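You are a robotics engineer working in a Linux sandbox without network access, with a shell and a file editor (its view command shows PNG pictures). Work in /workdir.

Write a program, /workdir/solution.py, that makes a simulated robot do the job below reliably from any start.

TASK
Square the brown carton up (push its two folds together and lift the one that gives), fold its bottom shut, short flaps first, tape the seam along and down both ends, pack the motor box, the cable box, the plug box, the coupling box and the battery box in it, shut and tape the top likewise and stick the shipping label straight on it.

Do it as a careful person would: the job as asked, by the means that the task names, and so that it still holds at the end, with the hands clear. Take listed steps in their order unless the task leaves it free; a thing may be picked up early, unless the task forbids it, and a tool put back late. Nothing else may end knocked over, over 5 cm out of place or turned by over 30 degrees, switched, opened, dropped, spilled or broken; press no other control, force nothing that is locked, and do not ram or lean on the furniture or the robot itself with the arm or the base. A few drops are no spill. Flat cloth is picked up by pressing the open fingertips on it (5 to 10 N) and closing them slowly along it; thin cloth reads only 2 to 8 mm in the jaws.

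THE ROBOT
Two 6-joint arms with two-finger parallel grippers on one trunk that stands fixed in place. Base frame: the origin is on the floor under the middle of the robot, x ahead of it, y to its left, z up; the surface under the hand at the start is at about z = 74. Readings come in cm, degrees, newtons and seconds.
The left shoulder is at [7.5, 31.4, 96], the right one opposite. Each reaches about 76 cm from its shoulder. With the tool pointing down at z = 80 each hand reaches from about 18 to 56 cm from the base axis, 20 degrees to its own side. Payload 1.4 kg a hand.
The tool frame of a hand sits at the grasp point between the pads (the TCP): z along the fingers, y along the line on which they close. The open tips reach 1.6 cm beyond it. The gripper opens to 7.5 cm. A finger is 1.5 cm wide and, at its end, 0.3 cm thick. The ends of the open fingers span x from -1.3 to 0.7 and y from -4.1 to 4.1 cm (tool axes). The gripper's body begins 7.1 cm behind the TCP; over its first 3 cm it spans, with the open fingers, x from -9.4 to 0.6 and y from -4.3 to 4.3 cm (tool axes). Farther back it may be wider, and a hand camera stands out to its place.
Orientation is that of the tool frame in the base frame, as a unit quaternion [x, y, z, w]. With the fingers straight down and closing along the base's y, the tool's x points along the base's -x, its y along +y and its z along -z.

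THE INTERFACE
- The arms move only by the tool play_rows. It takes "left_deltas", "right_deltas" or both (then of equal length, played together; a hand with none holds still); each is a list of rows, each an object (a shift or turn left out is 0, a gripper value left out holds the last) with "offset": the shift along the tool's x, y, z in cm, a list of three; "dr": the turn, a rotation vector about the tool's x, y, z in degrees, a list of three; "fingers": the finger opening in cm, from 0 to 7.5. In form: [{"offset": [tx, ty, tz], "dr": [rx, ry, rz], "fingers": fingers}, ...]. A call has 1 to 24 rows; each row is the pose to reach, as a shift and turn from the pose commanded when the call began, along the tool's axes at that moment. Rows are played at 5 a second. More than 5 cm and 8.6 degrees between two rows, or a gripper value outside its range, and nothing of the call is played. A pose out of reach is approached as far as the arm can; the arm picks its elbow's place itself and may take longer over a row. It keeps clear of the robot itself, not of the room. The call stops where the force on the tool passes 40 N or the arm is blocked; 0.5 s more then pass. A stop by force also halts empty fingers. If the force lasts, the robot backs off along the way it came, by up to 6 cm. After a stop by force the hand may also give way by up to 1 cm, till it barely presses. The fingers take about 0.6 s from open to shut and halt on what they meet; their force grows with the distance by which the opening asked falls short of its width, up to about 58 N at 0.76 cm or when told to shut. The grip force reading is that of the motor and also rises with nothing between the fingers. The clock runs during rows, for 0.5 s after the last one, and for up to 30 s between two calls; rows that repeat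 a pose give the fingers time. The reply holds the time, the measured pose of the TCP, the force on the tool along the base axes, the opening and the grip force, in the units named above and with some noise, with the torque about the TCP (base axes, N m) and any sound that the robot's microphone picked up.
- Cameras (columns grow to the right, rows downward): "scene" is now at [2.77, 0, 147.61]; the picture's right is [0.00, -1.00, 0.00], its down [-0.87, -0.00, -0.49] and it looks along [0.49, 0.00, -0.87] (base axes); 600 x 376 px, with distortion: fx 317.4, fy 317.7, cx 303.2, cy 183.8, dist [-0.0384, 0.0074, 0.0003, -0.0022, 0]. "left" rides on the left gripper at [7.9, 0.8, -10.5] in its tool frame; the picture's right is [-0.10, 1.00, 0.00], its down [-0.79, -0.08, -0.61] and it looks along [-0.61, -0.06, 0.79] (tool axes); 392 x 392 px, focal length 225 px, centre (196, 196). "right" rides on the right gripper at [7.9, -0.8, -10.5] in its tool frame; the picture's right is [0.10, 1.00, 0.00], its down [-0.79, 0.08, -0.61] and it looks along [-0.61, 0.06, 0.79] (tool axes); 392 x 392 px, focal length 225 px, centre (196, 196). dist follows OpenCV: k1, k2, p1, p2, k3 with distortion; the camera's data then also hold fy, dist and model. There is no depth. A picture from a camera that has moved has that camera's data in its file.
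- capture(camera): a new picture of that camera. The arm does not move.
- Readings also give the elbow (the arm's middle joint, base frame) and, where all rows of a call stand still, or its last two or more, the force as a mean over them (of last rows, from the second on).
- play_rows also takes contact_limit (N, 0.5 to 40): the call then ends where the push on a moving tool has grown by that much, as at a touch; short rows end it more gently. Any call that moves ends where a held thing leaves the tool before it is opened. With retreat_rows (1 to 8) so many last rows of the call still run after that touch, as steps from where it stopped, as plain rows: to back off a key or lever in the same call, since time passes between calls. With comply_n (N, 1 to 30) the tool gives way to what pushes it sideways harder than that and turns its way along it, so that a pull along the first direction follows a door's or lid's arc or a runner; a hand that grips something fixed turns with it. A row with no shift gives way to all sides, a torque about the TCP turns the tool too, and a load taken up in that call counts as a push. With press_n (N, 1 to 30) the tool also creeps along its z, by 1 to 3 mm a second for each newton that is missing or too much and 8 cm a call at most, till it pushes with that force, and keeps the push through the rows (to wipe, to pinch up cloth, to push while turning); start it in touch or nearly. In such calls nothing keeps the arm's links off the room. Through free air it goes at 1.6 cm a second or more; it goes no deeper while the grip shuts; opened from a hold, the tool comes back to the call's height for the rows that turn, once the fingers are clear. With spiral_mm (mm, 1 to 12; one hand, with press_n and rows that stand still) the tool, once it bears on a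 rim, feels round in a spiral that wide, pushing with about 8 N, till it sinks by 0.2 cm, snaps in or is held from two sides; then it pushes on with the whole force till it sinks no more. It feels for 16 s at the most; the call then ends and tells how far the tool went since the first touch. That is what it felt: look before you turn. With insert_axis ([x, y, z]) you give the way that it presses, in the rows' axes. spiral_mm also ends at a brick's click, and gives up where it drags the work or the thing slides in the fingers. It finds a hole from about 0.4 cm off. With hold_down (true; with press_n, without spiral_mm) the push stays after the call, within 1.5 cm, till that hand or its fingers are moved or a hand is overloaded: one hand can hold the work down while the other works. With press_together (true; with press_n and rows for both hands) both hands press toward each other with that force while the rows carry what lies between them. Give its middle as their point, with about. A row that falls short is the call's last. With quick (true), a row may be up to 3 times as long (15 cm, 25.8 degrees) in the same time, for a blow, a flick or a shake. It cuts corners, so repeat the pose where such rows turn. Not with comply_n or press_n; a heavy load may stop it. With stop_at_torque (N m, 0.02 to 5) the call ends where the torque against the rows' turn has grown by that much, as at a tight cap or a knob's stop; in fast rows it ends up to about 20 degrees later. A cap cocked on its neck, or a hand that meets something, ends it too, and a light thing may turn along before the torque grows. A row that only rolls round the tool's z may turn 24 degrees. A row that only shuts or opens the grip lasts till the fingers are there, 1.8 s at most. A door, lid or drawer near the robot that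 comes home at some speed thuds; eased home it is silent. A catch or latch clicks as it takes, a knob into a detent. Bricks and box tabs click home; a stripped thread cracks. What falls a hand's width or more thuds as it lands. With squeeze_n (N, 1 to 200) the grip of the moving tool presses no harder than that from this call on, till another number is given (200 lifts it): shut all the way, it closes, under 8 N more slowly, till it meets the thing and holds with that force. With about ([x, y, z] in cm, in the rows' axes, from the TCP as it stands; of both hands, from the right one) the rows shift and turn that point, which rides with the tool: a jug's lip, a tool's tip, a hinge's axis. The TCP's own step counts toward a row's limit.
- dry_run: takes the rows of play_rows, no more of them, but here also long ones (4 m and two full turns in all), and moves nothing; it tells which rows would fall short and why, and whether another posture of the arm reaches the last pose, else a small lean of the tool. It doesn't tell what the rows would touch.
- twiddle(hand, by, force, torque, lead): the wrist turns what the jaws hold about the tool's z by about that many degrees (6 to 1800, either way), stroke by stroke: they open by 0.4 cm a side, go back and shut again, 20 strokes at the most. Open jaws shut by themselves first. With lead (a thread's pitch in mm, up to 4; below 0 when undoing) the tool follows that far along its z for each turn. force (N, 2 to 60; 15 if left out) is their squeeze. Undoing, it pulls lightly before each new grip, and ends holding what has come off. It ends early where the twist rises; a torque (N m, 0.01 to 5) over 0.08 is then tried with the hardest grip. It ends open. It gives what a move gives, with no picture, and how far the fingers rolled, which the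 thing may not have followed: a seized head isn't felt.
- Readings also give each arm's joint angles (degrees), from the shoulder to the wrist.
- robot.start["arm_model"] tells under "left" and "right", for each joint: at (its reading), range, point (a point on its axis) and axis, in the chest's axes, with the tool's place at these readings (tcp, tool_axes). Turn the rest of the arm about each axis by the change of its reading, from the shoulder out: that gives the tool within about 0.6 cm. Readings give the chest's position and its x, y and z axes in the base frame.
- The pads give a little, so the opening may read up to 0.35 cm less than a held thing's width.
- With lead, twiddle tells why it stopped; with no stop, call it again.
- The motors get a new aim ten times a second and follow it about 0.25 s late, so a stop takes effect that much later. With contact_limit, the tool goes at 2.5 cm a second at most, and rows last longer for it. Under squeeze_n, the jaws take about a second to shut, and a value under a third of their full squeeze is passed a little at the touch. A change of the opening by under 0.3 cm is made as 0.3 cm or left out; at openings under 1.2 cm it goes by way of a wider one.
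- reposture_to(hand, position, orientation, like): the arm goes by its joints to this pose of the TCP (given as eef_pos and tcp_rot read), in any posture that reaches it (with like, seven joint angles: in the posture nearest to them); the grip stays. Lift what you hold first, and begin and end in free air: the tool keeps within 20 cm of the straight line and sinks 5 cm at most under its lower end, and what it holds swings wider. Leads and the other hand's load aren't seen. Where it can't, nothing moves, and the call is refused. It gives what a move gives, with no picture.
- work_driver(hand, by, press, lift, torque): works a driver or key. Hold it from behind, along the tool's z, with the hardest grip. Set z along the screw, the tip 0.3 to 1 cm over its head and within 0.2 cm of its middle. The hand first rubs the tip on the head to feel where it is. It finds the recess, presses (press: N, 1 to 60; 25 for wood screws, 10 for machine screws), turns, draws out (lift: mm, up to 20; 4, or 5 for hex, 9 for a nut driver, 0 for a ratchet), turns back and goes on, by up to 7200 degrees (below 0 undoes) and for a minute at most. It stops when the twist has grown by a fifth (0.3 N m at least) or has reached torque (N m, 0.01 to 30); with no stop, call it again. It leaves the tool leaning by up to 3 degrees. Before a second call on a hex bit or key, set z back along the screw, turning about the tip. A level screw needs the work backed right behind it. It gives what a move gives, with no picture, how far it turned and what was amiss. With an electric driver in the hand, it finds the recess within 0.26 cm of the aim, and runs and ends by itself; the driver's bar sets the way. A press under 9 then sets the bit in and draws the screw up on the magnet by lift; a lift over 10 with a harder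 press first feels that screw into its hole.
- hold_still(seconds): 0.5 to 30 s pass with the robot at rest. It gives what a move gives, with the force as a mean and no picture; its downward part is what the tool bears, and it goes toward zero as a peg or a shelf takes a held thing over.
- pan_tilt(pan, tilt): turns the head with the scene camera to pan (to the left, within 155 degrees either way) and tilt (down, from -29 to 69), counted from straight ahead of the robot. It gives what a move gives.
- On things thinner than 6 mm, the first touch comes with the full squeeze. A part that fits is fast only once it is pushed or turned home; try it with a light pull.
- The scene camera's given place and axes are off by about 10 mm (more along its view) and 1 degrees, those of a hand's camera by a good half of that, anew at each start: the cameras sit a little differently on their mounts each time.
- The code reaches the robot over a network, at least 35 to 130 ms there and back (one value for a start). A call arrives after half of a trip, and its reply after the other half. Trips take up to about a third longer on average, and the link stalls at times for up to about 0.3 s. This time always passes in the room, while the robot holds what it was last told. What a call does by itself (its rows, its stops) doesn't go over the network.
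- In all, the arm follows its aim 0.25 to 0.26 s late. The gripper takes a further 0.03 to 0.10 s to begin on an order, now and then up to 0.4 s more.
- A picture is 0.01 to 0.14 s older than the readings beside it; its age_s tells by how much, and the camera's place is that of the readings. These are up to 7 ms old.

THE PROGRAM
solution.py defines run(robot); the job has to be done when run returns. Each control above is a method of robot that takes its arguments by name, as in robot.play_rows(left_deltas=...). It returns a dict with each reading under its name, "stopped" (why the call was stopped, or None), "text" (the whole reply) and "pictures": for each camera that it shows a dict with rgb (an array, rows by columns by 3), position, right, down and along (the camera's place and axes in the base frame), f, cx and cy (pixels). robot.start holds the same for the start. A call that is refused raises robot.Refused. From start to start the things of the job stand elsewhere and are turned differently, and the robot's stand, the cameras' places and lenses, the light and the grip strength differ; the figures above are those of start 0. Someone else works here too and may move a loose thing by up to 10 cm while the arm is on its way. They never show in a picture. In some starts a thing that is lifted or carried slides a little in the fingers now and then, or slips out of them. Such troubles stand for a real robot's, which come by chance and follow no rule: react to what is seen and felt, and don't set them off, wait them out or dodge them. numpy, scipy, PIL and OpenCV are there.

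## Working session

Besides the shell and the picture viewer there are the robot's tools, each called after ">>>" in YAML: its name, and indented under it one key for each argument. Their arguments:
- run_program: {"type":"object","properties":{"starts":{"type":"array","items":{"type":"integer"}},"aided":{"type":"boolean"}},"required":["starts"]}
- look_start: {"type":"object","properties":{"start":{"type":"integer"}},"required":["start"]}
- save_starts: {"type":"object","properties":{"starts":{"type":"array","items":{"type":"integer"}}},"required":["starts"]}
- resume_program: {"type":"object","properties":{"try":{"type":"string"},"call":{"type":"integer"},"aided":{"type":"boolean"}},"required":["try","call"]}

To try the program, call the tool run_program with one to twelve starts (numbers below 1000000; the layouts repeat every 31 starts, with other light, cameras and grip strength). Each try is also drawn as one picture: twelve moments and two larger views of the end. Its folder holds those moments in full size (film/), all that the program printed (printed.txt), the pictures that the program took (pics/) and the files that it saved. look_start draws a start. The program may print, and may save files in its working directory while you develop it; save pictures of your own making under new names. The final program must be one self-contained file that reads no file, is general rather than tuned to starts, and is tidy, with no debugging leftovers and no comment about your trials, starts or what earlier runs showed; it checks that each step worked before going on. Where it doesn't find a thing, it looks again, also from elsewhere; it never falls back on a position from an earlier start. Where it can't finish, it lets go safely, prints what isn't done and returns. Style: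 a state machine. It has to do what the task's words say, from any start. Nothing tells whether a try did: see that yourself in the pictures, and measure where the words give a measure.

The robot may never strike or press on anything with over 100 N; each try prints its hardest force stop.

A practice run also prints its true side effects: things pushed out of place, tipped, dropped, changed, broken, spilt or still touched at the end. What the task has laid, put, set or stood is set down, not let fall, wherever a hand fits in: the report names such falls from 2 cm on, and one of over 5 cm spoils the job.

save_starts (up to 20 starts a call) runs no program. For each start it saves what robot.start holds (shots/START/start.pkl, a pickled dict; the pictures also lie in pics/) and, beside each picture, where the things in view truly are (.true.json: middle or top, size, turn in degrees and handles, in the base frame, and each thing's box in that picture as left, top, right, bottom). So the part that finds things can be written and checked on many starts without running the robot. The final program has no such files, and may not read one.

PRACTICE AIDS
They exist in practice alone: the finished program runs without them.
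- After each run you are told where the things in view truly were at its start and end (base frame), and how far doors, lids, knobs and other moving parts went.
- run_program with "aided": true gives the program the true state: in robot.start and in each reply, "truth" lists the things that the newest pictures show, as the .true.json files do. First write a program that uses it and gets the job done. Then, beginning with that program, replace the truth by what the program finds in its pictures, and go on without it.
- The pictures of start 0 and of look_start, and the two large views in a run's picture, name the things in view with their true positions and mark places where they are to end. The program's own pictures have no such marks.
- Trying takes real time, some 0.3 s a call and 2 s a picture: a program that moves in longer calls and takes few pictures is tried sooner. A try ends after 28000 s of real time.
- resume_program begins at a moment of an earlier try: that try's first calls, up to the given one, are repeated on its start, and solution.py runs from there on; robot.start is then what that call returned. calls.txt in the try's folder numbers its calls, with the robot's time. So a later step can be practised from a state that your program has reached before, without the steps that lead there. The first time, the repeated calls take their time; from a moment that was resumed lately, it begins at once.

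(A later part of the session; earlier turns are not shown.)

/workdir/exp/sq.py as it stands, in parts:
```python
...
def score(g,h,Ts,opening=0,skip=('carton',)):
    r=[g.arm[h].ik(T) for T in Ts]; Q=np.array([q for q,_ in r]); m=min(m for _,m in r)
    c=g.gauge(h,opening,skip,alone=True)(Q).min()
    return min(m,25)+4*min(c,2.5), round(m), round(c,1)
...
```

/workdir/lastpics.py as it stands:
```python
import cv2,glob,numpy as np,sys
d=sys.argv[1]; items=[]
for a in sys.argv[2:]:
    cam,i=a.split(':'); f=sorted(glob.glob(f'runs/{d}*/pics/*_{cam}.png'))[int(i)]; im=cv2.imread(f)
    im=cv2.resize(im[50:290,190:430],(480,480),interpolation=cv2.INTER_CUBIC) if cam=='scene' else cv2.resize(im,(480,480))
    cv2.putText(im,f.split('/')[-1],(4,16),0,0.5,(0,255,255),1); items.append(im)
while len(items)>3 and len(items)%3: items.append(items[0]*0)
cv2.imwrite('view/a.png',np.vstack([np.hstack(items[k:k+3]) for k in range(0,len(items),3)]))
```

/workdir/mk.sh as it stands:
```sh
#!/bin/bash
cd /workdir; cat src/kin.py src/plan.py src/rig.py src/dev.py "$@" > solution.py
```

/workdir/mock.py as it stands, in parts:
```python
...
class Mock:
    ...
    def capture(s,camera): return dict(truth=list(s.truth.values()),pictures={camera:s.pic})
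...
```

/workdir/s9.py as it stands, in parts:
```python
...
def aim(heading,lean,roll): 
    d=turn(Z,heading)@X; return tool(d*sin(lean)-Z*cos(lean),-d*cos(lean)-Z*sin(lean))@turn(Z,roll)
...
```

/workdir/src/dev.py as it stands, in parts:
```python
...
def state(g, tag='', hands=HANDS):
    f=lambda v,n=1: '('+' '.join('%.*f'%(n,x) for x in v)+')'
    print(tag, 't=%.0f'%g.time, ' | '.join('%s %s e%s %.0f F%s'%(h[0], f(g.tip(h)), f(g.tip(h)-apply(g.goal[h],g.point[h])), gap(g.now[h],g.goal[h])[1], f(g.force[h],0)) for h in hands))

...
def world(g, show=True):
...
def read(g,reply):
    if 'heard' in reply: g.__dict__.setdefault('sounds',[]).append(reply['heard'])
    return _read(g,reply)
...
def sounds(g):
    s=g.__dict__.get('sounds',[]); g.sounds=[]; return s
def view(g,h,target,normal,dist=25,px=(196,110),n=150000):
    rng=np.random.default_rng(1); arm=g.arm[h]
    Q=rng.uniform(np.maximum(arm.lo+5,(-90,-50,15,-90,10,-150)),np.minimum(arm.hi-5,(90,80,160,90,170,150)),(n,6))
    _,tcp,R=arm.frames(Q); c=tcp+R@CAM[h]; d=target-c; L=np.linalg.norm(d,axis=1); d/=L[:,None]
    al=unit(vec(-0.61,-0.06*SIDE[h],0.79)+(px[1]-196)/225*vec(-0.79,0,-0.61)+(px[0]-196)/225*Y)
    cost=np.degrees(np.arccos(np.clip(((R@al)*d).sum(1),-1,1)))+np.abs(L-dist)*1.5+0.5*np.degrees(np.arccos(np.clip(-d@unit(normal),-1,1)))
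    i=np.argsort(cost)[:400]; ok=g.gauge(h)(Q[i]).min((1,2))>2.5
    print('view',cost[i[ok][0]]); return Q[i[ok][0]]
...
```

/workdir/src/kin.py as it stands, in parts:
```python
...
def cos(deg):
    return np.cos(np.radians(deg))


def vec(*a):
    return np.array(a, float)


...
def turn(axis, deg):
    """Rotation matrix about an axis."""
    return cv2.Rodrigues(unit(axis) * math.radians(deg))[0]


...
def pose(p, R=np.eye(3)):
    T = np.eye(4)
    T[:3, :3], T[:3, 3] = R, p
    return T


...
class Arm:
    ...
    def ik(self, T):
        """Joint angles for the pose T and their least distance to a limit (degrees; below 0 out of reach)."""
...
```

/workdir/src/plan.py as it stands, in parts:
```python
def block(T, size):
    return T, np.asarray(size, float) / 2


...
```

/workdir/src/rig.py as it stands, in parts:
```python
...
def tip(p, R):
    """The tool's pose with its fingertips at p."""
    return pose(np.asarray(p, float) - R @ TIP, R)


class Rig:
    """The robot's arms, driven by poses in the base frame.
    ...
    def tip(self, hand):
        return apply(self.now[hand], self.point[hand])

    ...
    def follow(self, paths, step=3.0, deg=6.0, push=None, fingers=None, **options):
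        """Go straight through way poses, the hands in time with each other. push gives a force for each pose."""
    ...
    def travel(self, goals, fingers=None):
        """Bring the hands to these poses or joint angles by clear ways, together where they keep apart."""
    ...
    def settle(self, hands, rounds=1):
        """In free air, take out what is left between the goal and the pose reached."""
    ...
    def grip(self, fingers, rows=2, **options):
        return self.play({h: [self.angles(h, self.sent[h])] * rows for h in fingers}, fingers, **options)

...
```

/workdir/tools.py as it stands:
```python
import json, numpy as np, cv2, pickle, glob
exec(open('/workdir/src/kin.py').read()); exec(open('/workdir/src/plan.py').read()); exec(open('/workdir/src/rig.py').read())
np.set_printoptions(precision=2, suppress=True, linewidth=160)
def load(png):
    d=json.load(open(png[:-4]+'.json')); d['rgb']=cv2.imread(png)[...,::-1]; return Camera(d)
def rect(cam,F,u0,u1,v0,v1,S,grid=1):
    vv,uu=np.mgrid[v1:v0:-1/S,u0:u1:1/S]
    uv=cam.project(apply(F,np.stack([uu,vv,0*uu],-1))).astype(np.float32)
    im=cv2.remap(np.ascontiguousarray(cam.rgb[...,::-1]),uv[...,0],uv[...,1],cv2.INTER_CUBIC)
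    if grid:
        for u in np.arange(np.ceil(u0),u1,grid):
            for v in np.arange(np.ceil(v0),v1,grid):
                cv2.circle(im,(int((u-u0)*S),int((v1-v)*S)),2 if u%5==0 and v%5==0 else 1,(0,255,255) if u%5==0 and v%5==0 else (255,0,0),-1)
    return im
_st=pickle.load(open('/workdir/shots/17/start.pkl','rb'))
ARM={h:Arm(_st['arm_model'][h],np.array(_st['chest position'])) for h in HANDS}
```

View /workdir/view/a.png

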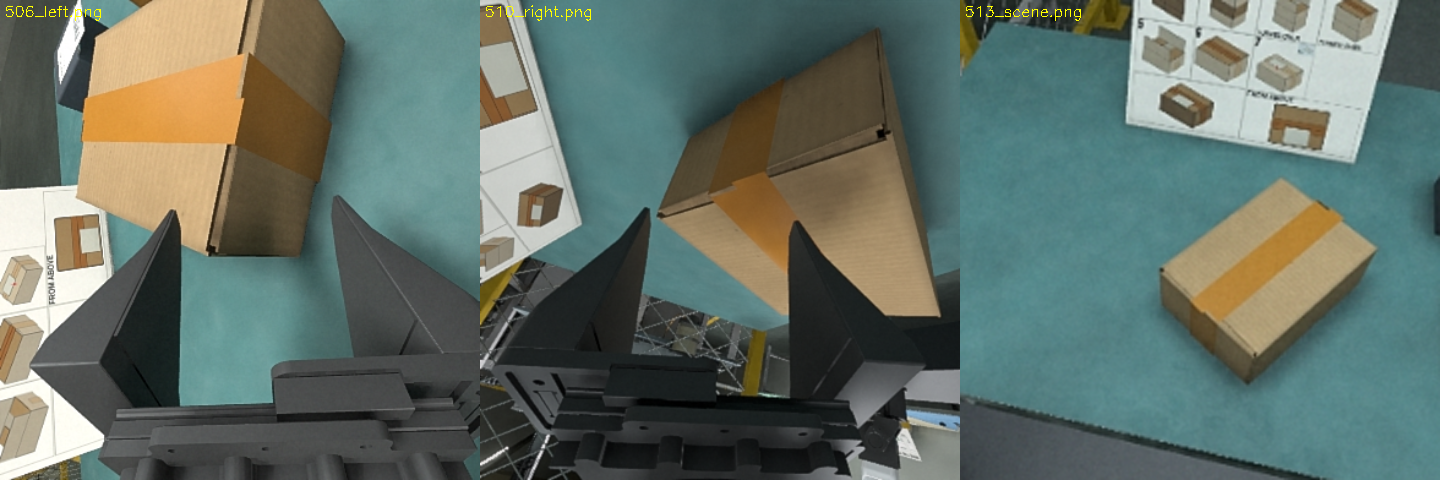

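```bash
cd /workdir && python3 - <<'E'
import cv2,numpy as np
a=cv2.imread('runs/059_start48/pics/510_right.png')[60:230,140:310]; b=cv2.imread('runs/059_start48/pics/506_left.png')[10:180,120:290]
cv2.imwrite('view/a.png',np.hstack([cv2.resize(x,None,fx=3.5,fy=3.5,interpolation=cv2.INTER_CUBIC) for x in (a,b)]))
E
for r in 036 037 038 039 040 041 042 043 044 045; do echo == $r; grep -h roller runs/$r*/printed.txt | cut -c1-130 | sed 's/roller//; s/  */ /g' | head -14; done | head -90
```

```text
== 036
(-13.5, -4, 92, 5, 0) [-11.73 0.11 -4.48] F [-10.64 -5.51 -1.2 ] open 2.19
(-13.5, -1.5, 92, 5, 2) [-11.73 -0.21 -1.33] F [-3.59 0.47 -9.2 ] open 2.19
(-12.3, 1.25, 98, 3, -6) [-11.67 0.79 -0.4 ] F [-7.68 -3.99 0.7 ] open 2.19
(-8, 1.25, 102, 3, -8) [-11.07 3.65 -3.53] F [-12.63 -6.49 -1.7 ] open 2.19
(-3, 1.25, 102, 3, -8) [-9.99 4.24 -2.45] F [-16.41 -6.27 -1.3 ] open 2.2
== 037
(-15, -4.5, 92, 0, 0) [-15.37 -0.28 -4.83] true [-15.44 -0.16 -4.89] F [-8.1 -6.94 -1.8 ] None
(-13.5, -4.5, 92, 5, 0) [-13.06 -0.01 -4.82] true [-13.75 0.05 -4.99] F [-12.57 -6.58 -1.8 ] rip
(-13.5, -1.5, 92, 5, 2) [-13.07 -0.43 -1.65] true [-13.63 -0.33 -1.76] F [-2.71 2.39 -8.1 ] rip
(-13.5, 0.5, 92, 5, 2) [-12.39 -0.88 1.43] true [-12.78 -1.07 1.49] F [ 2.44 4.43 -8.5 ] None
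(-13.0, 1.8, 94, 4, 2) [-7.62 -0.15 2.36] true [-7.8 -0.42 2.14] F [-0.25 0.55 -8.3 ] None
(-11.5, 1.25, 96, 2, -7) [-8.58 0.33 1.02] true [-8.67 -0. 1.19] F [-4.71 -3.92 6.6 ] rip
(-8, 1.25, 100, 2, -8) [-6.2 0.17 0.91] true [-6.35 0.07 1.13] F [-4.88 -4.03 7.4 ] rip
(-4, 1.25, 100, 2, -8) [-2.52 0.07 0.91] true [-2.73 -0.25 1.12] F [-4.31 -2.55 7. ] rip
== 038
(4, 1.25, 105, 0.5, -8) [4.52 0.2 0.98] true [ 4.43 -0.2 1.2 ] F [-1.79 -4.84 6. ] rip, rip
(10, 1.25, 112, 0, -8) [9.2 0.5 0.96] true [9.18 0.05 1.18] F [-1.2 0.52 6.2 ] rip
(13.5, -1, 132, -1, -2) [13.36 0.67 -2.25] true [13.63 0.12 -2.16] F [ 0.44 0.06 -0.1 ] rip
(13.5, -4, 140, -3, -2) [13.08 0.58 -5.07] true [13.76 0.09 -5.11] F [ 1.31 -0.32 0.6 ] None
(13.5, -7.5, 140, -3, -2) [13.08 0.51 -8.28] true [13.7 -0.05 -8.28] F [ 2.91 -0.2 -0.6 ] None
(13.7, -7.5, 130, 0, -2) [14.13 -0.17 -8.14] true [14.54 -0.73 -8.23] F [ 2.19 -6.25 -4.7 ] None
(13.7, -7.5, 120, 0, -2) [15.51 -0.69 -7.53] true [16.12 -1.24 -7.57] F [ 4.29 -2.77 -2.6 ] None
(13.7, -7.5, 110, 0, -2) [16.5 -1.8 -6.29] true [17.17 -2.3 -6.31] F [ 5.38 -3.84 -2.4 ] None
(13.7, -7.5, 100, 0, -2) [17.01 -2.41 -4.91] true [17.76 -3. -4.81] F [ 5.67 -1.23 0.1 ] None
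== 039
== 040
(11, 1.25, 148, 0, -6) [10.57 0.24 0.91] true [10.65 -0.23 1.22] 149 F [-0.08 -0.78 2.8 ] rip
(13.5, -1, 150, -1, -1) [13.37 0.31 -1.56] true [13.51 -0.37 -1.38] 150 F [ 0.08 0.06 -1.4 ] None
(13.5, -4, 150, -3, -2) [13.07 0.41 -4.79] true [13.63 -0.28 -4.71] 150 F [ 1.7 -0.91 -0.4 ] None
(13.5, -7.5, 150, -3, -2) [13.13 0.44 -8.25] true [13.66 -0.09 -8.29] 149 F [ 2.2 -1.29 -0.8 ] None
(13.5, -7.5, 143, -2, -2) [13.09 0.19 -7.7 ] true [13.65 -0.53 -7.81] 143 F [ 6.18 -5.6 -5.8 ] None
(13.5, -7.5, 136, -2, -2) [13.11 0.23 -8.05] true [13.63 -0.43 -8.13] 137 F [ 4.69 -6.25 -4.3 ] None
(13.5, -7.5, 129, -2, -2) [13.79 -0.04 -7.62] true [14.52 -0.54 -7.72] 129 F [ 5.92 -3.61 -3.5 ] None
(13.5, -7.5, 122, -2, -2) [14.54 -0.87 -7.04] true [15.3 -1.4 -7.04] 121 F [ 6.17 -3.08 -1.9 ] None
== 041
(11, 1.25, 148, 0, -6) [10.55 0.22 0.91] true [10.66 -0.33 1.2 ] 149 F [-0.33 -0.22 2.5 ] rip
(12.3, 1.25, 150, 0, -5) [11.96 0.13 0.92] true [12.09 -0.49 1.24] 151 F [-4.24 6.31 -1.7 ] None
(13.5, -1, 150, -2, -1) [13.13 -0. -1.43] true [13.64 -0.66 -1.3 ] 150 F [ 0.61 -0.91 -0.6 ] None
(13.5, -1, 150, -6, 0) [12.3 0.65 -0.94] true [12.99 0.02 -0.98] 151 F [ 2.63 0.2 -1.9 ] None
(13.5, -4, 150, -6, -1) [12.02 1.04 -3.83] true [12.64 0.45 -3.76] 152 F [ 3.47 -0.68 -0.3 ] None
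(13.5, -7, 150, -6, -1) [12.04 1.02 -6.93] true [12.65 0.29 -6.88] 152 F [ 3.78 -0.96 0.4 ] None
(13.5, -7, 140, 0, 0) [13.46 -0.36 -6.58] true [13.9 -1.02 -6.58] 141 F [ 3.61 -4.68 -6.1 ] None
(14.5, -7, 130, 0, 0) [14.32 -0.43 -6.71] true [14.83 -0.94 -6.75] 131 F [-0.01 1.44 -9.8 ] None
(15.5, -7, 120, 0, 0) [15.4 -0.59 -6.71] true [15.98 -1.01 -6.89] 120 F [ 0.44 0.42 -8.3 ] None
(17, -7, 120, 0, 0) [17.13 -0.46 -7.05] true [17.27 -1.06 -7.1 ] 120 F [-4.55 6.23 -6.5 ] snap
(19, -7, 120, 0, 0) [19.13 -0.42 -7.03] true [19.29 -1.02 -7.1 ] 120 F [-4.02 6.34 -6.1 ] None
== 042
== 043
== 044
== 045
(11, 1.25, 148, 0, -6) [10.56 0.18 0.88] true [10.66 -0.37 1.2 ] 149 ['rip'] ([42.5, -0.1, 92.1], -34.0)
(12.3, 1.25, 150, 0, -5) [11.86 0.16 0.91] true [11.95 -0.45 1.24] 151 [] ([42.5, -0.1, 92.1], -34.0)
(13.5, -1.5, 150, -2, -1) [13.2 0.18 -1.9 ] true [13.58 -0.62 -1.8 ] 150 [] ([42.5, -0.1, 92.1], -34.0)
(13.5, -1.8, 150, -4, 0) [13. 0.2 -1.87] true [13.54 -0.45 -1.71] 150 [] ([42.5, -0.1, 92.1], -34.0)
(13.5, -1.8, 150, -6, 0) [12.86 0.25 -1.84] true [13.54 -0.47 -1.71] 150 ['rip'] ([42.5, -0.1, 92.1], -34.0)
(13.5, -1.8, 150, -8, 0) [12.73 0.27 -1.78] true [13.54 -0.45 -1.71] 150 [] ([42.5, -0.1, 92.1], -34.0)
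(13.5, -1.8, 150, -10, 0) [12.07 0.79 -1.42] true [12.77 0.17 -1.38] 151 [] ([43.0, -0.8, 92.1], -33.0)
(13.5, -3.5, 150, -9, -1) [11.78 1.09 -2.82] true [12.69 0.38 -2.96] 151 ['rip'] ([43.1, -0.9, 92.1], -32.0)
(13.5, -5.5, 150, -9, -1) [11.79 1.1 -4.88] true [12.63 0.44 -4.96] 151 ['rip'] ([43.1, -0.9, 92.1], -32.0)
(13.5, -5.5, 150, 0, 0) [12.61 0.7 -5.03] true [12.88 0.08 -4.98] 151 [] ([43.1, -0.9, 92.1], -32.0)
(15, -5.5, 150, 0, 0) [14.75 -0.23 -5.11] true [14.92 -0.75 -5.08] 150 [] ([43.1, -0.9, 92.1], -32.0)
(17, -5.5, 145, 0, 0) [16.9 -0.45 -5.17] true [17.16 -0.89 -5.4 ] 145 [] ([43.1, -0.9, 92.1], -32.0)
(19, -5.5, 140, 0, 0) [19. -0.64 -5.47] true [19.34 -1.07 -5.72] 140 [] ([43.1, -0.9, 92.1], -32.0)
(21, -5.5, 130, 0, 0) [21.12 -0.4 -5.42] true [21.93 -0.95 -5.84] 130 ['snap'] ([43.1, -0.9, 92.1], -32.0)
```

View /workdir/view/a.png

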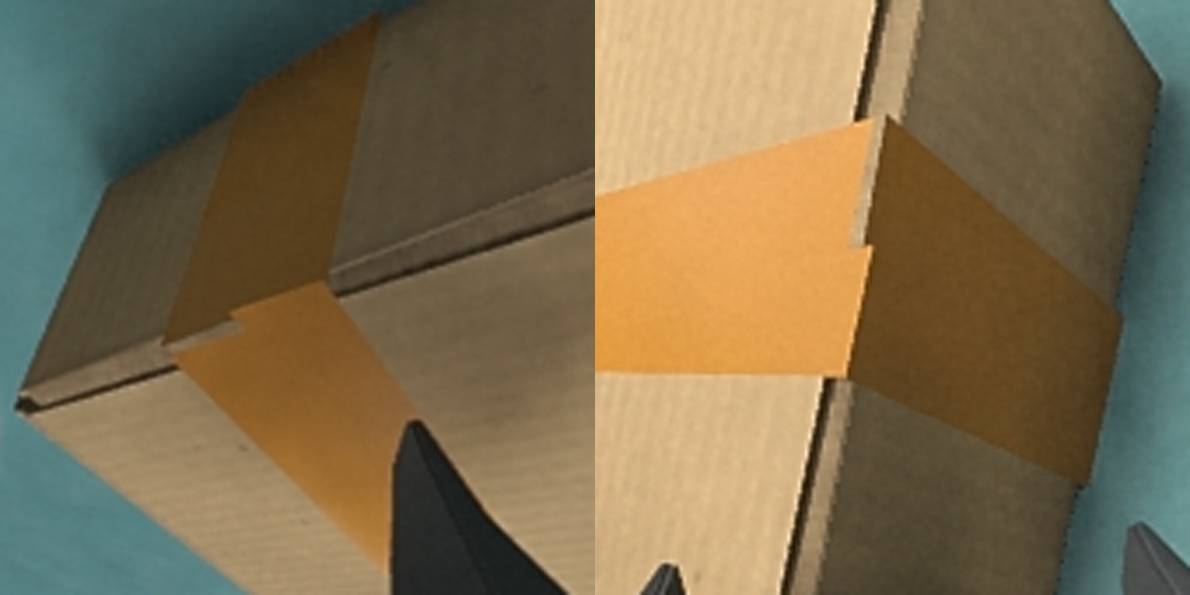

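```bash
cd /workdir && python3 - <<'E'
import cv2,numpy as np,glob,json
im=cv2.imread('runs/059_start48/film.png'); print(im.shape)
h,w=im.shape[:2]; cv2.imwrite('view/a.png',im[int(h*0.55):])
t=json.load(open(glob.glob('shots/17/pics/*scene.true.json')[0]))
for x in (t if isinstance(t,list) else t.get('things',t)):
    if 'label' in x['name'] or 'leaf' in x['name']: print(x)
E
ls view | head -50
```

```text
(1000, 1280, 3)
{'name': 'shipping label', 'centre': [64.5, -33.0, 81.5], 'size': [7.6, 11.4, 0.0], 'yaw': -90.0, 'tilt': 0, 'foot_top_z': [81.4, 81.6], 'box': [454, 196, 480, 230]}
a.png
b.png
```

View /workdir/view/a.png

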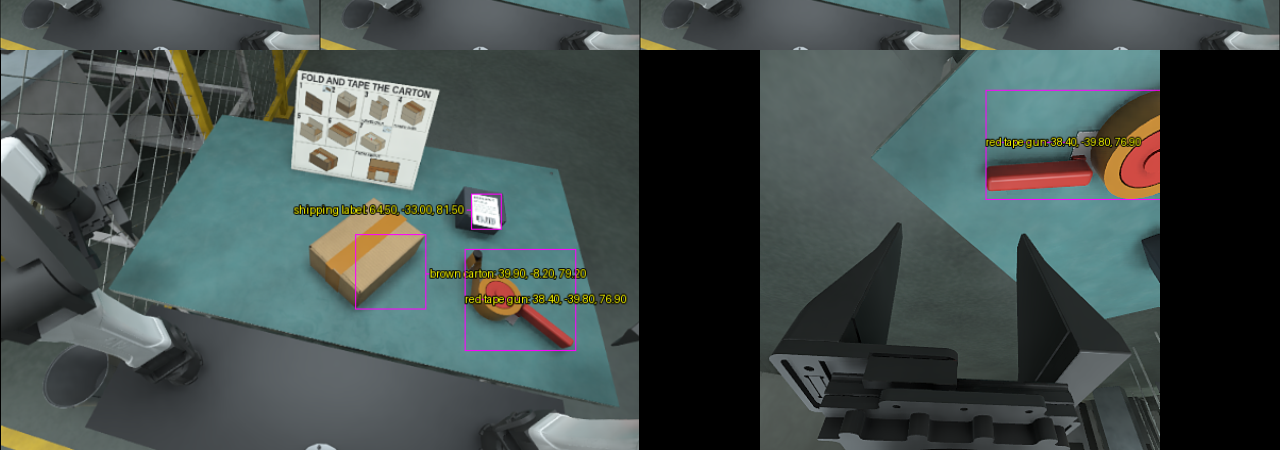

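```bash
cd /workdir && cat s7.py | head -12; cat > s11.py <<'E'
exec(open('/workdir/s9.py').read().split("if __name__")[0])
def truth(i):
    t=json.load(open(glob.glob('shots/%d/pics/*scene.true.json'%i)[0])); return {x['name']:x for x in (t if isinstance(t,list) else t['things'])}
L=[truth(i).get('shipping label') for i in range(20)]; L=[(l['centre'],l['yaw']) for l in L if l]
if __name__=='__main__':
  print([(round(c[0]),round(c[1]),round(y+90)) for c,y in L])
  for roll in (90,-90):
    for dl in (-20,0,20,40):
        G=lambda pitch: tip(vec(-3.9,0,0),aim(dl,90-pitch,roll))
        m=[ARM['right'].ik(pose(c,turn(Z,y+90))@G(0))[1] for c,y in L]
        out=[]
        for yc in (-4.5,4.5):
            for z in (0.3,5):
                q,mm=ARM['right'].ik(pose((45,-2,84.5+z),turn(Z,-33))@pose((-3.9,yc,0),turn(Y,22))@pose((3.9,0,0))@G(0)); out.append(round(mm))
        print(roll,dl,'feeder min',np.sort(np.round(m))[:4],'carton',out,q.round())
E
python3 s11.py
```

```text
exec(open('tools.py').read()); exec(open('src/dev.py').read())
def truth(i):
    out={}
    for f in glob.glob(f'shots/{i}/pics/*.true.json'):
        d=json.load(open(f)); d=d if isinstance(d,list) else d.get('things',d)
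        for t in d: out[t['name']]=t
    return out
if __name__=='__main__':
  for i in range(20):
    T=truth(i); s='%2d '%i
    c=T.get('brown carton',{'centre':[0,0],'yaw':90}); s+='C(%.0f,%.0f,%.0f) '%(*c['centre'][:2],(c['yaw']+180)%180-90)
    for n in ('motor','cable','plug','coupling','battery'):
[(75, -43, 25), (64, -33, 0), (64, -38, 0), (69, -42, 15), (67, -37, 8), (71, -26, -12), (69, -35, 14), (61, -44, 34), (67, -37, -30), (74, -38, 0), (70, -45, -20), (64, -28, 0), (70, -33, 0), (65, -32, 3), (64, -33, 0), (76, -23, -4), (72, -35, 35)]
90 -20 feeder min [-11. -10. -10. -10.] carton [-15, -18, -71, -75] [  61.   85.   14.  131.  148. -134.]
90 0 feeder min [-9. -9. -8. -7.] carton [-48, -48, -51, -51] [  61.   52.   71.   67.  158. -169.]
90 20 feeder min [-196.  -78.  -40.   -3.] carton [-25, -25, -24, -24] [ 59.  32. 116. -10. 152. 142.]
90 40 feeder min [-489. -434. -311.  -32.] carton [-1, -1, -1, -1] [ 52.  31. 134. -53. 131. 119.]
-90 -20 feeder min [-8. -4. -4. -3.] carton [-43, -46, -200, -203] [ 58.  86.  14. 126. 150.  42.]
-90 0 feeder min [-10.  -9.  -9.  -9.] carton [20, 20, -28, -35] [ 61.  82.  14.  93. 158.  10.]
-90 20 feeder min [-63. -10. -10.  -9.] carton [24, 24, 24, 24] [ 61.  45.  89.   9. 154. -33.]
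-90 40 feeder min [-314. -267. -165.   -5.] carton [29, 35, 40, 40] [ 60.  35. 117. -37. 138. -56.]
```

```bash
cd /workdir && cat > /tmp/s.py <<'E'
exec(open('/workdir/s11.py').read().split("if __name__=='__main__':\n  print([")[0])
arm=ARM['right']
for roll in (90,-90):
  for flip in (0,180):
    row=[]
    for dl in range(-50,51,10):
        best=-99
        for pitch in (15,22,30):
            m=min(arm.ik(pose((45,-2,84.5+z),turn(Z,-33+flip))@tip(vec(-3.9,-4.5*cos(flip),0),aim(dl,90-pitch,roll)))[1] for z in (0.3,5)); best=max(best,m)
        row.append('%d:%d'%(dl,best))
    print(roll,flip,' '.join(row))
for c,y in L:
    s=''
    for roll in (-90,90):
      for pitch in (8,18):
        ok=[dl for dl in range(-50,51,10) if min(arm.ik(pose(c,turn(Z,y+90))@tip(vec(-3.9,0,0),aim(dl,90-pitch,roll))@pose((0,0,-k)))[1] for k in (0,8))>6]
        s+=' | %s'%(ok and (ok[0],ok[-1],len(ok)))
    print(round(c[0]),round(c[1]),round(y+90),s)
E
cd /workdir; python3 /tmp/s.py
```

```text
90 0 -50:-50 -40:-39 -30:-19 -20:-13 -10:-13 0:-38 10:-44 20:-12 30:4 40:8 50:17
90 180 -50:28 -40:4 -30:-42 -20:-97 -10:-99 0:-99 10:-99 20:-99 30:-99 40:-99 50:-99
-90 0 -50:-99 -40:-99 -30:-65 -20:-28 -10:2 0:25 10:28 20:31 30:37 40:41 50:33
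-90 180 -50:-58 -40:-24 -30:-17 -20:-22 -10:-42 0:-83 10:-99 20:-99 30:-99 40:-99 50:-99Traceback (most recent call last):
  File "/tmp/s.py", line 17, in <module>
    s+=' | %s'%(ok and (ok[0],ok[-1],len(ok)))
       ~~~~~~~^^~~~~~~~~~~~~~~~~~~~~~~~~~~~~~~
TypeError: not all arguments converted during string formatting
```

```bash
cd /workdir && sed -i "s/s+=' | %s'%(ok and (ok\[0\],ok\[-1\],len(ok)))/s+=' | '+str(ok and (ok[0],ok[-1],len(ok)))/" /tmp/s.py && python3 /tmp/s.py | tail -17
```

```text
75 -43 25  | (-50, 10, 7) | (-50, -10, 5) | (-50, 0, 6) | (-50, 0, 6)
64 -33 0  | (-50, 40, 4) | (-50, 30, 9) | (-40, 50, 4) | (-30, 50, 9)
64 -38 0  | (-50, 30, 3) | (-50, 20, 8) | (-50, 50, 5) | (-40, 50, 10)
69 -42 15  | (-50, 20, 5) | (-50, 0, 6) | (-10, 30, 5) | (-50, 30, 9)
67 -37 8  | (-50, 30, 4) | (-50, 10, 7) | (-50, 40, 5) | (-50, 40, 10)
71 -26 -12  | (-40, 50, 7) | (-40, 50, 10) | (-30, 50, 6) | (-10, 50, 7)
69 -35 14  | (-50, 20, 4) | (-50, 10, 7) | (-50, 40, 6) | (-50, 30, 9)
61 -44 34  | (-10, -10, 1) | (-50, -20, 4) | (-20, 10, 4) | (-50, 10, 7)
67 -37 -30  | (-30, 0, 4) | (-30, 50, 9) | (-20, 50, 3) | (-10, 50, 7)
74 -38 0  | (-50, 40, 10) | (-50, 30, 9) | (-50, 40, 10) | (-40, 40, 9)
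70 -45 -20  | (-50, 50, 9) | (-40, 40, 9) | (-40, 50, 7) | (-20, 50, 8)
64 -28 0  | (-50, 40, 4) | (-50, 30, 9) | (-40, 50, 4) | (-30, 50, 9)
70 -33 0  | (-50, 40, 6) | (-50, 30, 9) | (-50, 50, 6) | (-30, 50, 9)
65 -32 3  | (-50, 40, 4) | (-50, 20, 8) | (-50, 50, 5) | (-30, 50, 9)
64 -33 0  | (-50, 40, 4) | (-50, 30, 9) | (-40, 50, 5) | (-30, 50, 9)
76 -23 -4  | (-30, 50, 9) | (-30, 40, 8) | (-40, 50, 10) | (-20, 50, 8)
72 -35 35  | (-50, 0, 5) | (-50, -10, 5) | (-40, 10, 6) | (-50, 10, 7)
```

```bash
cd /workdir && cat > exp/e31.py <<'E'
def lab(g,tag,cam='scene'):
    g.capture(cam); t=g.truth.get('shipping label'); print(tag,t and {k:v for k,v in t.items() if k not in('name','box')},sounds(g))
def run(robot):
    g = Rig(robot); h='right'; world(g); t=g.truth['shipping label']; L=pose(t['centre'],turn(Z,t['yaw']+90))
    g.room.things['carton']=[block(pose((44.9,-1.1,79.2),turn(Z,-35)),(24.7,17.8,10.6))]
    g.room.things['feeder']=[block(L@pose((2.6,0,-3.8)),(11,11,7.5))]
    g.travel({'left':view(g,'left',vec(78,2,80),vec(-1,0,0.6),17)},{'left':7.5}); g.capture('left')
    T=L@tip(vec(-3.9,0,0),aim(10,75,-90)); print(score(g,h,[T,pose((-8,0,0))@T],3,skip=('feeder',)))
    g.travel({'left':view(g,'left',vec(58,-33,81),vec(0,1,0.35),28),h:pose((-6,0,0))@T},{h:3}); g.settle([h]); lab(g,'pre',h)
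    g.follow({h:[T]},step=1.5); g.settle([h]); state(g,'at',[h]); lab(g,'at',h); g.capture('left'); g.grip({h:0},4); print(g.opening); lab(g,'shut')
    for k in (2,5,10):
        g.follow({h:[pose((-k,0,0.5*k))@T]},step=1); state(g,k,[h]); lab(g,k); g.capture('left')
    g.capture(h)
E
./mk.sh exp/sq.py exp/pk.py exp/tp.py exp/e31.py; python3 mock.py 057 | cut -c1-100; grep play_rows runs/059*/calls.txt | tail -1
```

```text
     front [39.9, -8.2, 79.2] yaw 145.0 tilt 90; in [44.9, -1.1, 74.8] 145.0; 
view 28.103010570894163
(np.float64(-3.3068477995096366), -1, np.float64(-0.6))
view 14.570474465358764
pre {'centre': [64.5, -33.0, 81.5], 'size': [7.6, 11.4, 0.0], 'yaw': -90.0, 'tilt': 0, 'foot_top_z':
at t=740 r (60.5 -32.5 83.6) e(-0.1 0.5 2.1) 3 F(1 1 -4)
at {'centre': [64.5, -33.0, 81.5], 'size': [7.6, 11.4, 0.0], 'yaw': -90.0, 'tilt': 0, 'foot_top_z': 
{'left': 7.5, 'right': 0.0}
shut {'centre': [64.5, -33.0, 81.5], 'size': [7.6, 11.4, 0.0], 'yaw': -90.0, 'tilt': 0, 'foot_top_z'
2 t=742 r (58.4 -32.6 84.5) e(-0.2 0.4 2.0) 3 F(1 1 -4)
2 {'centre': [64.5, -33.0, 81.5], 'size': [7.6, 11.4, 0.0], 'yaw': -90.0, 'tilt': 0, 'foot_top_z': [
5 t=744 r (55.3 -32.8 85.8) e(-0.3 0.2 1.8) 3 F(1 1 -4)
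5 {'centre': [64.5, -33.0, 81.5], 'size': [7.6, 11.4, 0.0], 'yaw': -90.0, 'tilt': 0, 'foot_top_z': [
10 t=746 r (50.1 -32.6 88.1) e(-0.5 0.4 1.6) 3 F(1 1 -4)
10 {'centre': [64.5, -33.0, 81.5], 'size': [7.6, 11.4, 0.0], 'yaw': -90.0, 'tilt': 0, 'foot_top_z': 
442 744.7 s play_rows
```

```bash
cd /workdir && sed -i "s/aim(10,75,-90)/aim(10,68,-90)/; s/pose((-8,0,0))@T\]/pose((-5,0,1))@T]/; s/h:pose((-6,0,0))@T}/h:pose((-5,0,1))@T}/; s/(-k,0,0.5\*k)/(-k,0,0.8*k)/; s/(2,5,10)/(2,5,8)/" exp/e31.py && ./mk.sh exp/sq.py exp/pk.py exp/tp.py exp/e31.py; python3 mock.py 057 | cut -c1-100 | sed -n 3p
```

```text
(np.float64(25.326155549838283), 22, np.float64(0.7))
```

>>> resume_program:
  try: "runs/057_start48"
  call: 433
  aided: true

```text
start 48: the program ran to its end; ended at 748 s after 24 calls; force stops 0; side effects: cable box was let fall 3 cm into its place; picture: runs/060_start48/film.png
truly, at the start (base frame, cm): brown carton middle [39.0, 8.5, 74.2], turned -90.0 degrees; motor box middle [26.4, 36.3, 76.1], turned -177.0 degrees; brown carton inside top [34.5, 8.5, 82.8], turned -90.0 degrees; cable box middle [61.4, 12.4, 75.8], turned 146.0 degrees; plug box middle [38.8, 33.5, 75.6], turned -85.0 degrees; coupling box middle [60.5, 40.1, 76.0], turned -95.0 degrees; battery box middle [65.4, 28.4, 75.3], turned -27.0 degrees; shipping label middle [64.5, -33.0, 81.5], turned -90.0 degrees; brown carton back bottom flap middle [29.6, -8.5, 75.2], turned to 0.0 degrees (shut 90.0, open 0.0); brown carton front bottom flap middle [29.6, 8.5, 74.2], turned to 0.0 degrees (shut 90.0, open 0.0); brown carton left bottom flap middle [30.0, 12.0, 74.9], turned to 0.0 degrees (shut 90.0, open 0.0); brown carton back wall middle [39.0, -8.5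, 75.2], turned to 178.0 degrees (shut 90.0, open 0.0); brown carton left wall middle [39.0, 12.0, 74.9], turned to 2.0 degrees (shut 90.0, open 0.0); brown carton left top flap middle [48.0, 12.0, 74.9], turned to 0.0 degrees (shut 90.0, open 0.0); brown carton back top flap middle [48.4, -8.5, 75.2], turned to 0.0 degrees (shut 90.0, open 0.0); brown carton front top flap middle [48.4, 8.5, 74.2], turned to 0.0 degrees (shut 90.0, open 0.0)
truly, at the end (base frame, cm): brown carton middle [39.9, -8.2, 79.2], turned 145.0 degrees; shipping label middle [64.5, -33.0, 81.5], turned -90.0 degrees; red tape gun middle [38.4, -39.8, 76.9], turned 55.0 degrees; label feeder middle [67.1, -33.0, 77.7], turned -90.0 degrees; brown carton front top flap middle [42.4, -4.7, 84.3], turned to 90.2 degrees (shut 90.0, open 0.0); brown carton back top flap middle [46.9, 2.8, 84.3], turned to 90.3 degrees (shut 90.0, open 0.0); brown carton right top flap middle [38.3, 3.7, 83.9], turned to 90.0 degrees (shut 90.0, open 0.0); brown carton right wall middle [34.7, 6.1, 79.2], turned to 87.7 degrees (shut 90.0, open 0.0); carton leaflet middle [83.9, 8.0, 87.3], turned -90.0 degrees
truly, parts that move: brown carton back bottom flap turns from 90 (shut) to 0 (open) degrees: 0 at the start, 0 to 0 on the way, 0 at the end; brown carton front bottom flap turns from 90 (shut) to 0 (open) degrees: 0 at the start, 0 to 0 on the way, 0 at the end; brown carton left bottom flap turns from 90 (shut) to 0 (open) degrees: 0 at the start, 0 to 0 on the way, 0 at the end; brown carton back wall turns from 90 (shut) to 0 (open) degrees: 178 at the start, 92.3 to 178 on the way, 92.3 at the end; brown carton left wall turns from 90 (shut) to 0 (open) degrees: 2 at the start, 2 to 87.7 on the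 way, 87.7 at the end; brown carton left top flap turns from 90 (shut) to 0 (open) degrees: 0 at the start, 0 to 90 on the way, 90 at the end; brown carton back top flap turns from 90 (shut) to 0 (open) degrees: 0 at the start, 0 to 90.3 on the way, 90.3 at the end; brown carton front top flap turns from 90 (shut) to 0 (open) degrees: 0 at the start, 0 to 90.2 on the way, 90.2 at the end
     front [39.9, -8.2, 79.2] yaw 145.0 tilt 90; 
no walls
view 28.103010570894163
(np.float64(25.326155549838283), 22, np.float64(0.7))
view 14.570474465358764
pre {'centre': [64.5, -33.0, 81.5], 'size': [7.6, 11.4, 0.0], 'yaw': -90.0, 'tilt': 0, 'foot_top_z': [81.4, 81.6]} []
at t=742 r (61.0 -32.9 82.2) e(0.4 0.1 0.7) 2 F(2 -1 4)
at {'centre': [64.5, -33.0, 81.5], 'size': [7.6, 11.4, 0.0], 'yaw': -90.0, 'tilt': 0, 'foot_top_z': [81.4, 81.6]} []
{'left': 7.5, 'right': 0.0}
shut {'centre': [64.5, -33.0, 81.5], 'size': [7.6, 11.4, 0.0], 'yaw': -90.0, 'tilt': 0, 'foot_top_z': [81.4, 81.6]} []
2 t=745 r (58.3 -32.6 82.4) e(-0.3 0.4 -0.7) 1 F(4 0 -5)
2 {'centre': [64.5, -33.0, 81.5], 'size': [7.6, 11.4, 0.0], 'yaw': -90.0, 'tilt': 0, 'foot_top_z': [81.4, 81.6]} []
5 t=746 r (55.4 -32.7 85.0) e(-0.2 0.3 -0.5) 1 F(3 -1 -4)
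5 {'centre': [64.5, -33.0, 81.5], 'size': [7.6, 11.4, 0.0], 'yaw': -90.0, 'tilt': 0, 'foot_top_z': [81.4, 81.6]} []
8 t=748 r (52.4 -32.5 87.5) e(-0.2 0.5 -0.4) 1 F(5 1 -4)
8 {'centre': [64.5, -33.0, 81.5], 'size': [7.6, 11.4, 0.0], 'yaw': -90.0, 'tilt': 0, 'foot_top_z': [81.4, 81.6]} []
```

```bash
cd /workdir && python3 lastpics.py 060 left:0 right:1 left:1 left:2 left:4 right:-1
```

```text
(no output)
```

View /workdir/view/a.png

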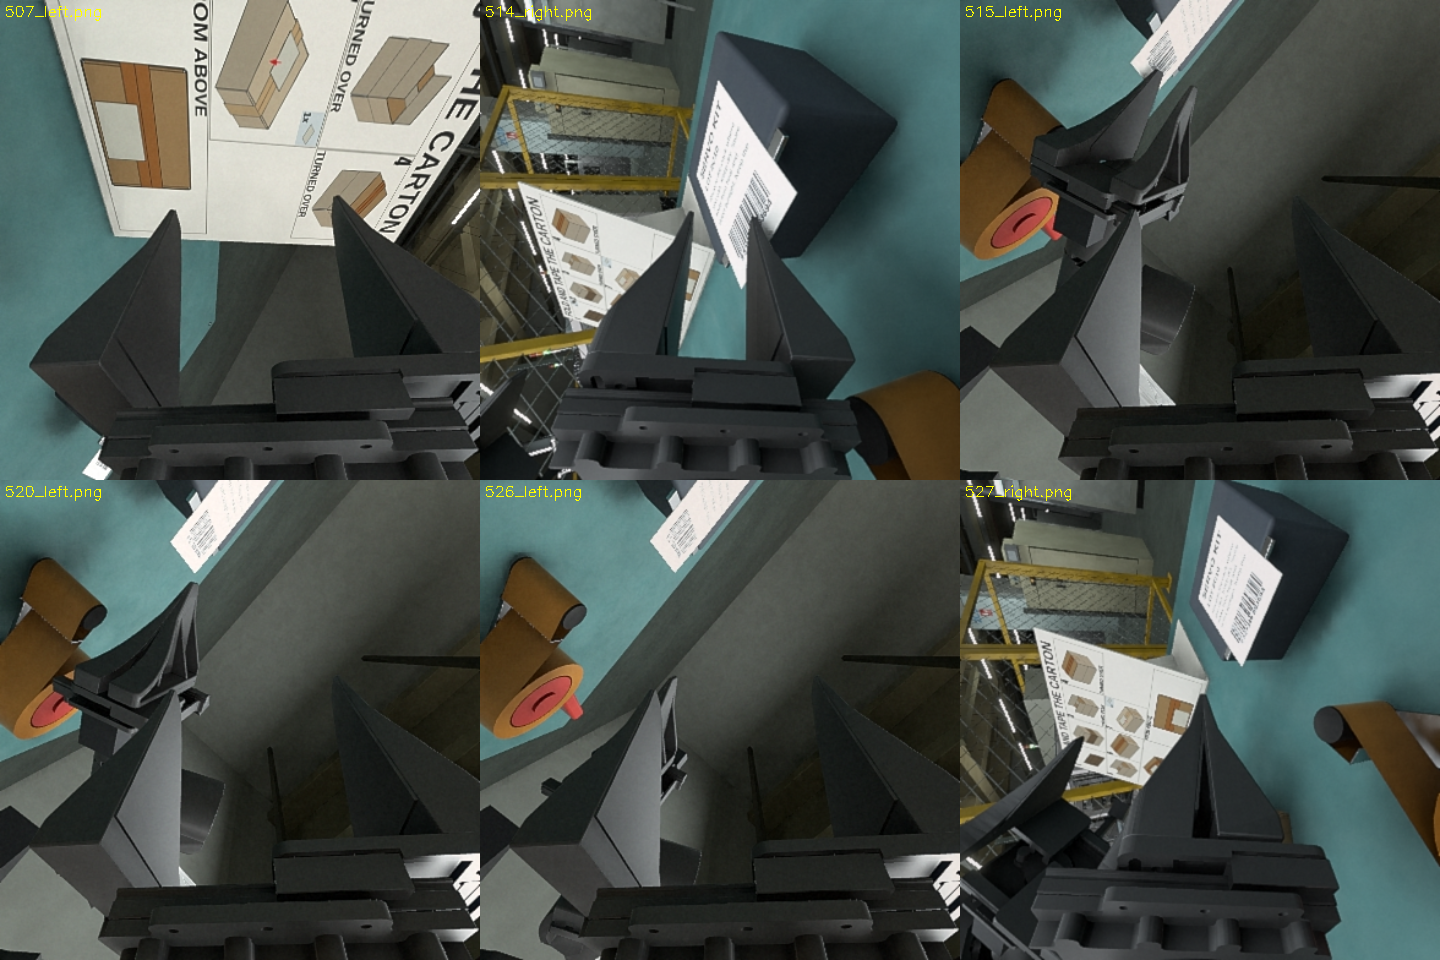

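```bash
cd /workdir && cat > exp/e31.py <<'E'
def lab(g,tag,cam='scene'):
    g.capture(cam); t=g.truth.get('shipping label'); print(tag,t and [t[k] for k in ('centre','yaw','tilt','foot_top_z')],sounds(g))
def run(robot):
    g = Rig(robot); h='right'; world(g); t=g.truth['shipping label']; L=pose(t['centre'],turn(Z,t['yaw']+90))
    g.room.things['carton']=[block(pose((44.9,-1.1,79.2),turn(Z,-35)),(24.7,17.8,10.6))]
    g.room.things['feeder']=[block(L@pose((2.6,0,-3.8)),(11,11,7.5))]
    T=L@tip(vec(-3.9,0,-0.6),aim(10,68,-90))
    g.travel({'left':view(g,'left',vec(58,-33,81),vec(0,1,0.35),28,(196,60)),h:pose((-5,0,1))@T},{h:5.5}); g.follow({h:[pose((-3.5,0,0))@T]},step=1); g.settle([h]); lab(g,'pre',h)
    g.follow({h:[T]},step=1); g.settle([h]); state(g,'at',[h]); lab(g,'at',h); g.capture('left'); g.grip({h:0},4); print(g.opening); lab(g,'shut')
    for k in (2,5,8):
        g.follow({h:[pose((-k,0,0.8*k))@T]},step=1); state(g,k,[h]); lab(g,k); g.capture('left')
    g.capture(h)
E
./mk.sh exp/sq.py exp/pk.py exp/tp.py exp/e31.py; python3 mock.py 057 | cut -c1-100 | tail -1
```

```text
8 [[64.5, -33.0, 81.5], -90.0, 0, [81.4, 81.6]] []
```

>>> resume_program:
  try: "runs/057_start48"
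  call: 433
  aided: true

```text
start 48: the program ran to its end; ended at 741 s after 22 calls; force stops 0; side effects: pk label is still touched; cable box was let fall 3 cm into its place; picture: runs/061_start48/film.png
truly, at the start (base frame, cm): brown carton middle [39.0, 8.5, 74.2], turned -90.0 degrees; motor box middle [26.4, 36.3, 76.1], turned -177.0 degrees; brown carton inside top [34.5, 8.5, 82.8], turned -90.0 degrees; cable box middle [61.4, 12.4, 75.8], turned 146.0 degrees; plug box middle [38.8, 33.5, 75.6], turned -85.0 degrees; coupling box middle [60.5, 40.1, 76.0], turned -95.0 degrees; battery box middle [65.4, 28.4, 75.3], turned -27.0 degrees; shipping label middle [64.5, -33.0, 81.5], turned -90.0 degrees; brown carton back bottom flap middle [29.6, -8.5, 75.2], turned to 0.0 degrees (shut 90.0, open 0.0); brown carton front bottom flap middle [29.6, 8.5, 74.2], turned to 0.0 degrees (shut 90.0, open 0.0); brown carton left bottom flap middle [30.0, 12.0, 74.9], turned to 0.0 degrees (shut 90.0, open 0.0); brown carton back wall middle [39.0, -8.5, 75.2], turned to 178.0 degrees (shut 90.0, open 0.0); brown carton left wall middle [39.0, 12.0, 74.9], turned to 2.0 degrees (shut 90.0, open 0.0); brown carton left top flap middle [48.0, 12.0, 74.9], turned to 0.0 degrees (shut 90.0, open 0.0); brown carton back top flap middle [48.4, -8.5, 75.2], turned to 0.0 degrees (shut 90.0, open 0.0); brown carton front top flap middle [48.4, 8.5, 74.2], turned to 0.0 degrees (shut 90.0, open 0.0)
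truly, at the end (base frame, cm): brown carton middle [39.9, -8.2, 79.2], turned 145.0 degrees; shipping label middle [55.6, -32.5, 85.4], turned -87.0 degrees; red tape gun middle [38.4, -39.8, 76.9], turned 55.0 degrees; label feeder middle [67.1, -33.0, 77.7], turned -90.0 degrees; brown carton left wall middle [54.6, -8.0, 79.2], turned to 87.7 degrees (shut 90.0, open 0.0); brown carton front top flap middle [42.4, -4.7, 84.3], turned to 90.2 degrees (shut 90.0, open 0.0); brown carton back top flap middle [46.9, 2.8, 84.3], turned to 90.3 degrees (shut 90.0, open 0.0); brown carton right top flap middle [38.3, 3.7, 83.9], turned to 90.0 degrees (shut 90.0, open 0.0); brown carton right wall middle [34.7, 6.1, 79.2], turned to 87.7 degrees (shut 90.0, open 0.0); carton leaflet middle [83.9, 8.0, 87.3], turned -90.0 degrees
truly, parts that move: brown carton back bottom flap turns from 90 (shut) to 0 (open) degrees: 0 at the start, 0 to 0 on the way, 0 at the end; brown carton front bottom flap turns from 90 (shut) to 0 (open) degrees: 0 at the start, 0 to 0 on the way, 0 at the end; brown carton left bottom flap turns from 90 (shut) to 0 (open) degrees: 0 at the start, 0 to 0 on the way, 0 at the end; brown carton back wall turns from 90 (shut) to 0 (open) degrees: 178 at the start, 92.3 to 178 on the way, 92.3 at the end; brown carton left wall turns from 90 (shut) to 0 (open) degrees: 2 at the start, 2 to 87.7 on the way, 87.7 at the end; brown carton left top flap turns from 90 (shut) to 0 (open) degrees: 0 at the start, 0 to 90 on the way, 90 at the end; brown carton back top flap turns from 90 (shut) to 0 (open) degrees: 0 at the start, 0 to 90.3 on the way, 90.3 at the end; brown carton front top flap turns from 90 (shut) to 0 (open) degrees: 0 at the start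, 0 to 90.2 on the way, 90.2 at the end
     front [39.9, -8.2, 79.2] yaw 145.0 tilt 90; 
no walls
view 11.498543973775593
pre [[64.5, -33.0, 81.5], -90.0, 0, [81.4, 81.6]] []
at t=735 r (60.8 -32.8 81.2) e(0.2 0.2 0.3) 1 F(-5 -1 4)
at [[64.5, -33.0, 81.5], -90.0, 0, [81.4, 81.6]] []
{'left': 0.0, 'right': 0.02}
shut [[64.8, -32.8, 82.5], -88.0, 8, [81.5, 83.4]] []
2 t=738 r (58.7 -32.7 82.4) e(0.1 0.3 -0.1) 1 F(4 -1 -5)
2 [[62.5, -32.8, 82.9], -87.0, 13, [81.5, 84.4]] []
5 t=739 r (55.8 -32.7 84.9) e(0.2 0.3 -0.0) 1 F(3 1 -4)
5 [[59.3, -32.6, 84.2], -87.0, 27, [81.5, 86.8]] []
8 t=741 r (52.6 -32.5 87.0) e(0.0 0.5 -0.3) 1 F(5 1 -4)
8 [[55.8, -32.5, 85.6], -87.0, 34, [82.2, 88.9]] []
```

```bash
cd /workdir && python3 lastpics.py 061 right:1 left:3 right:-1
```

```text
(no output)
```

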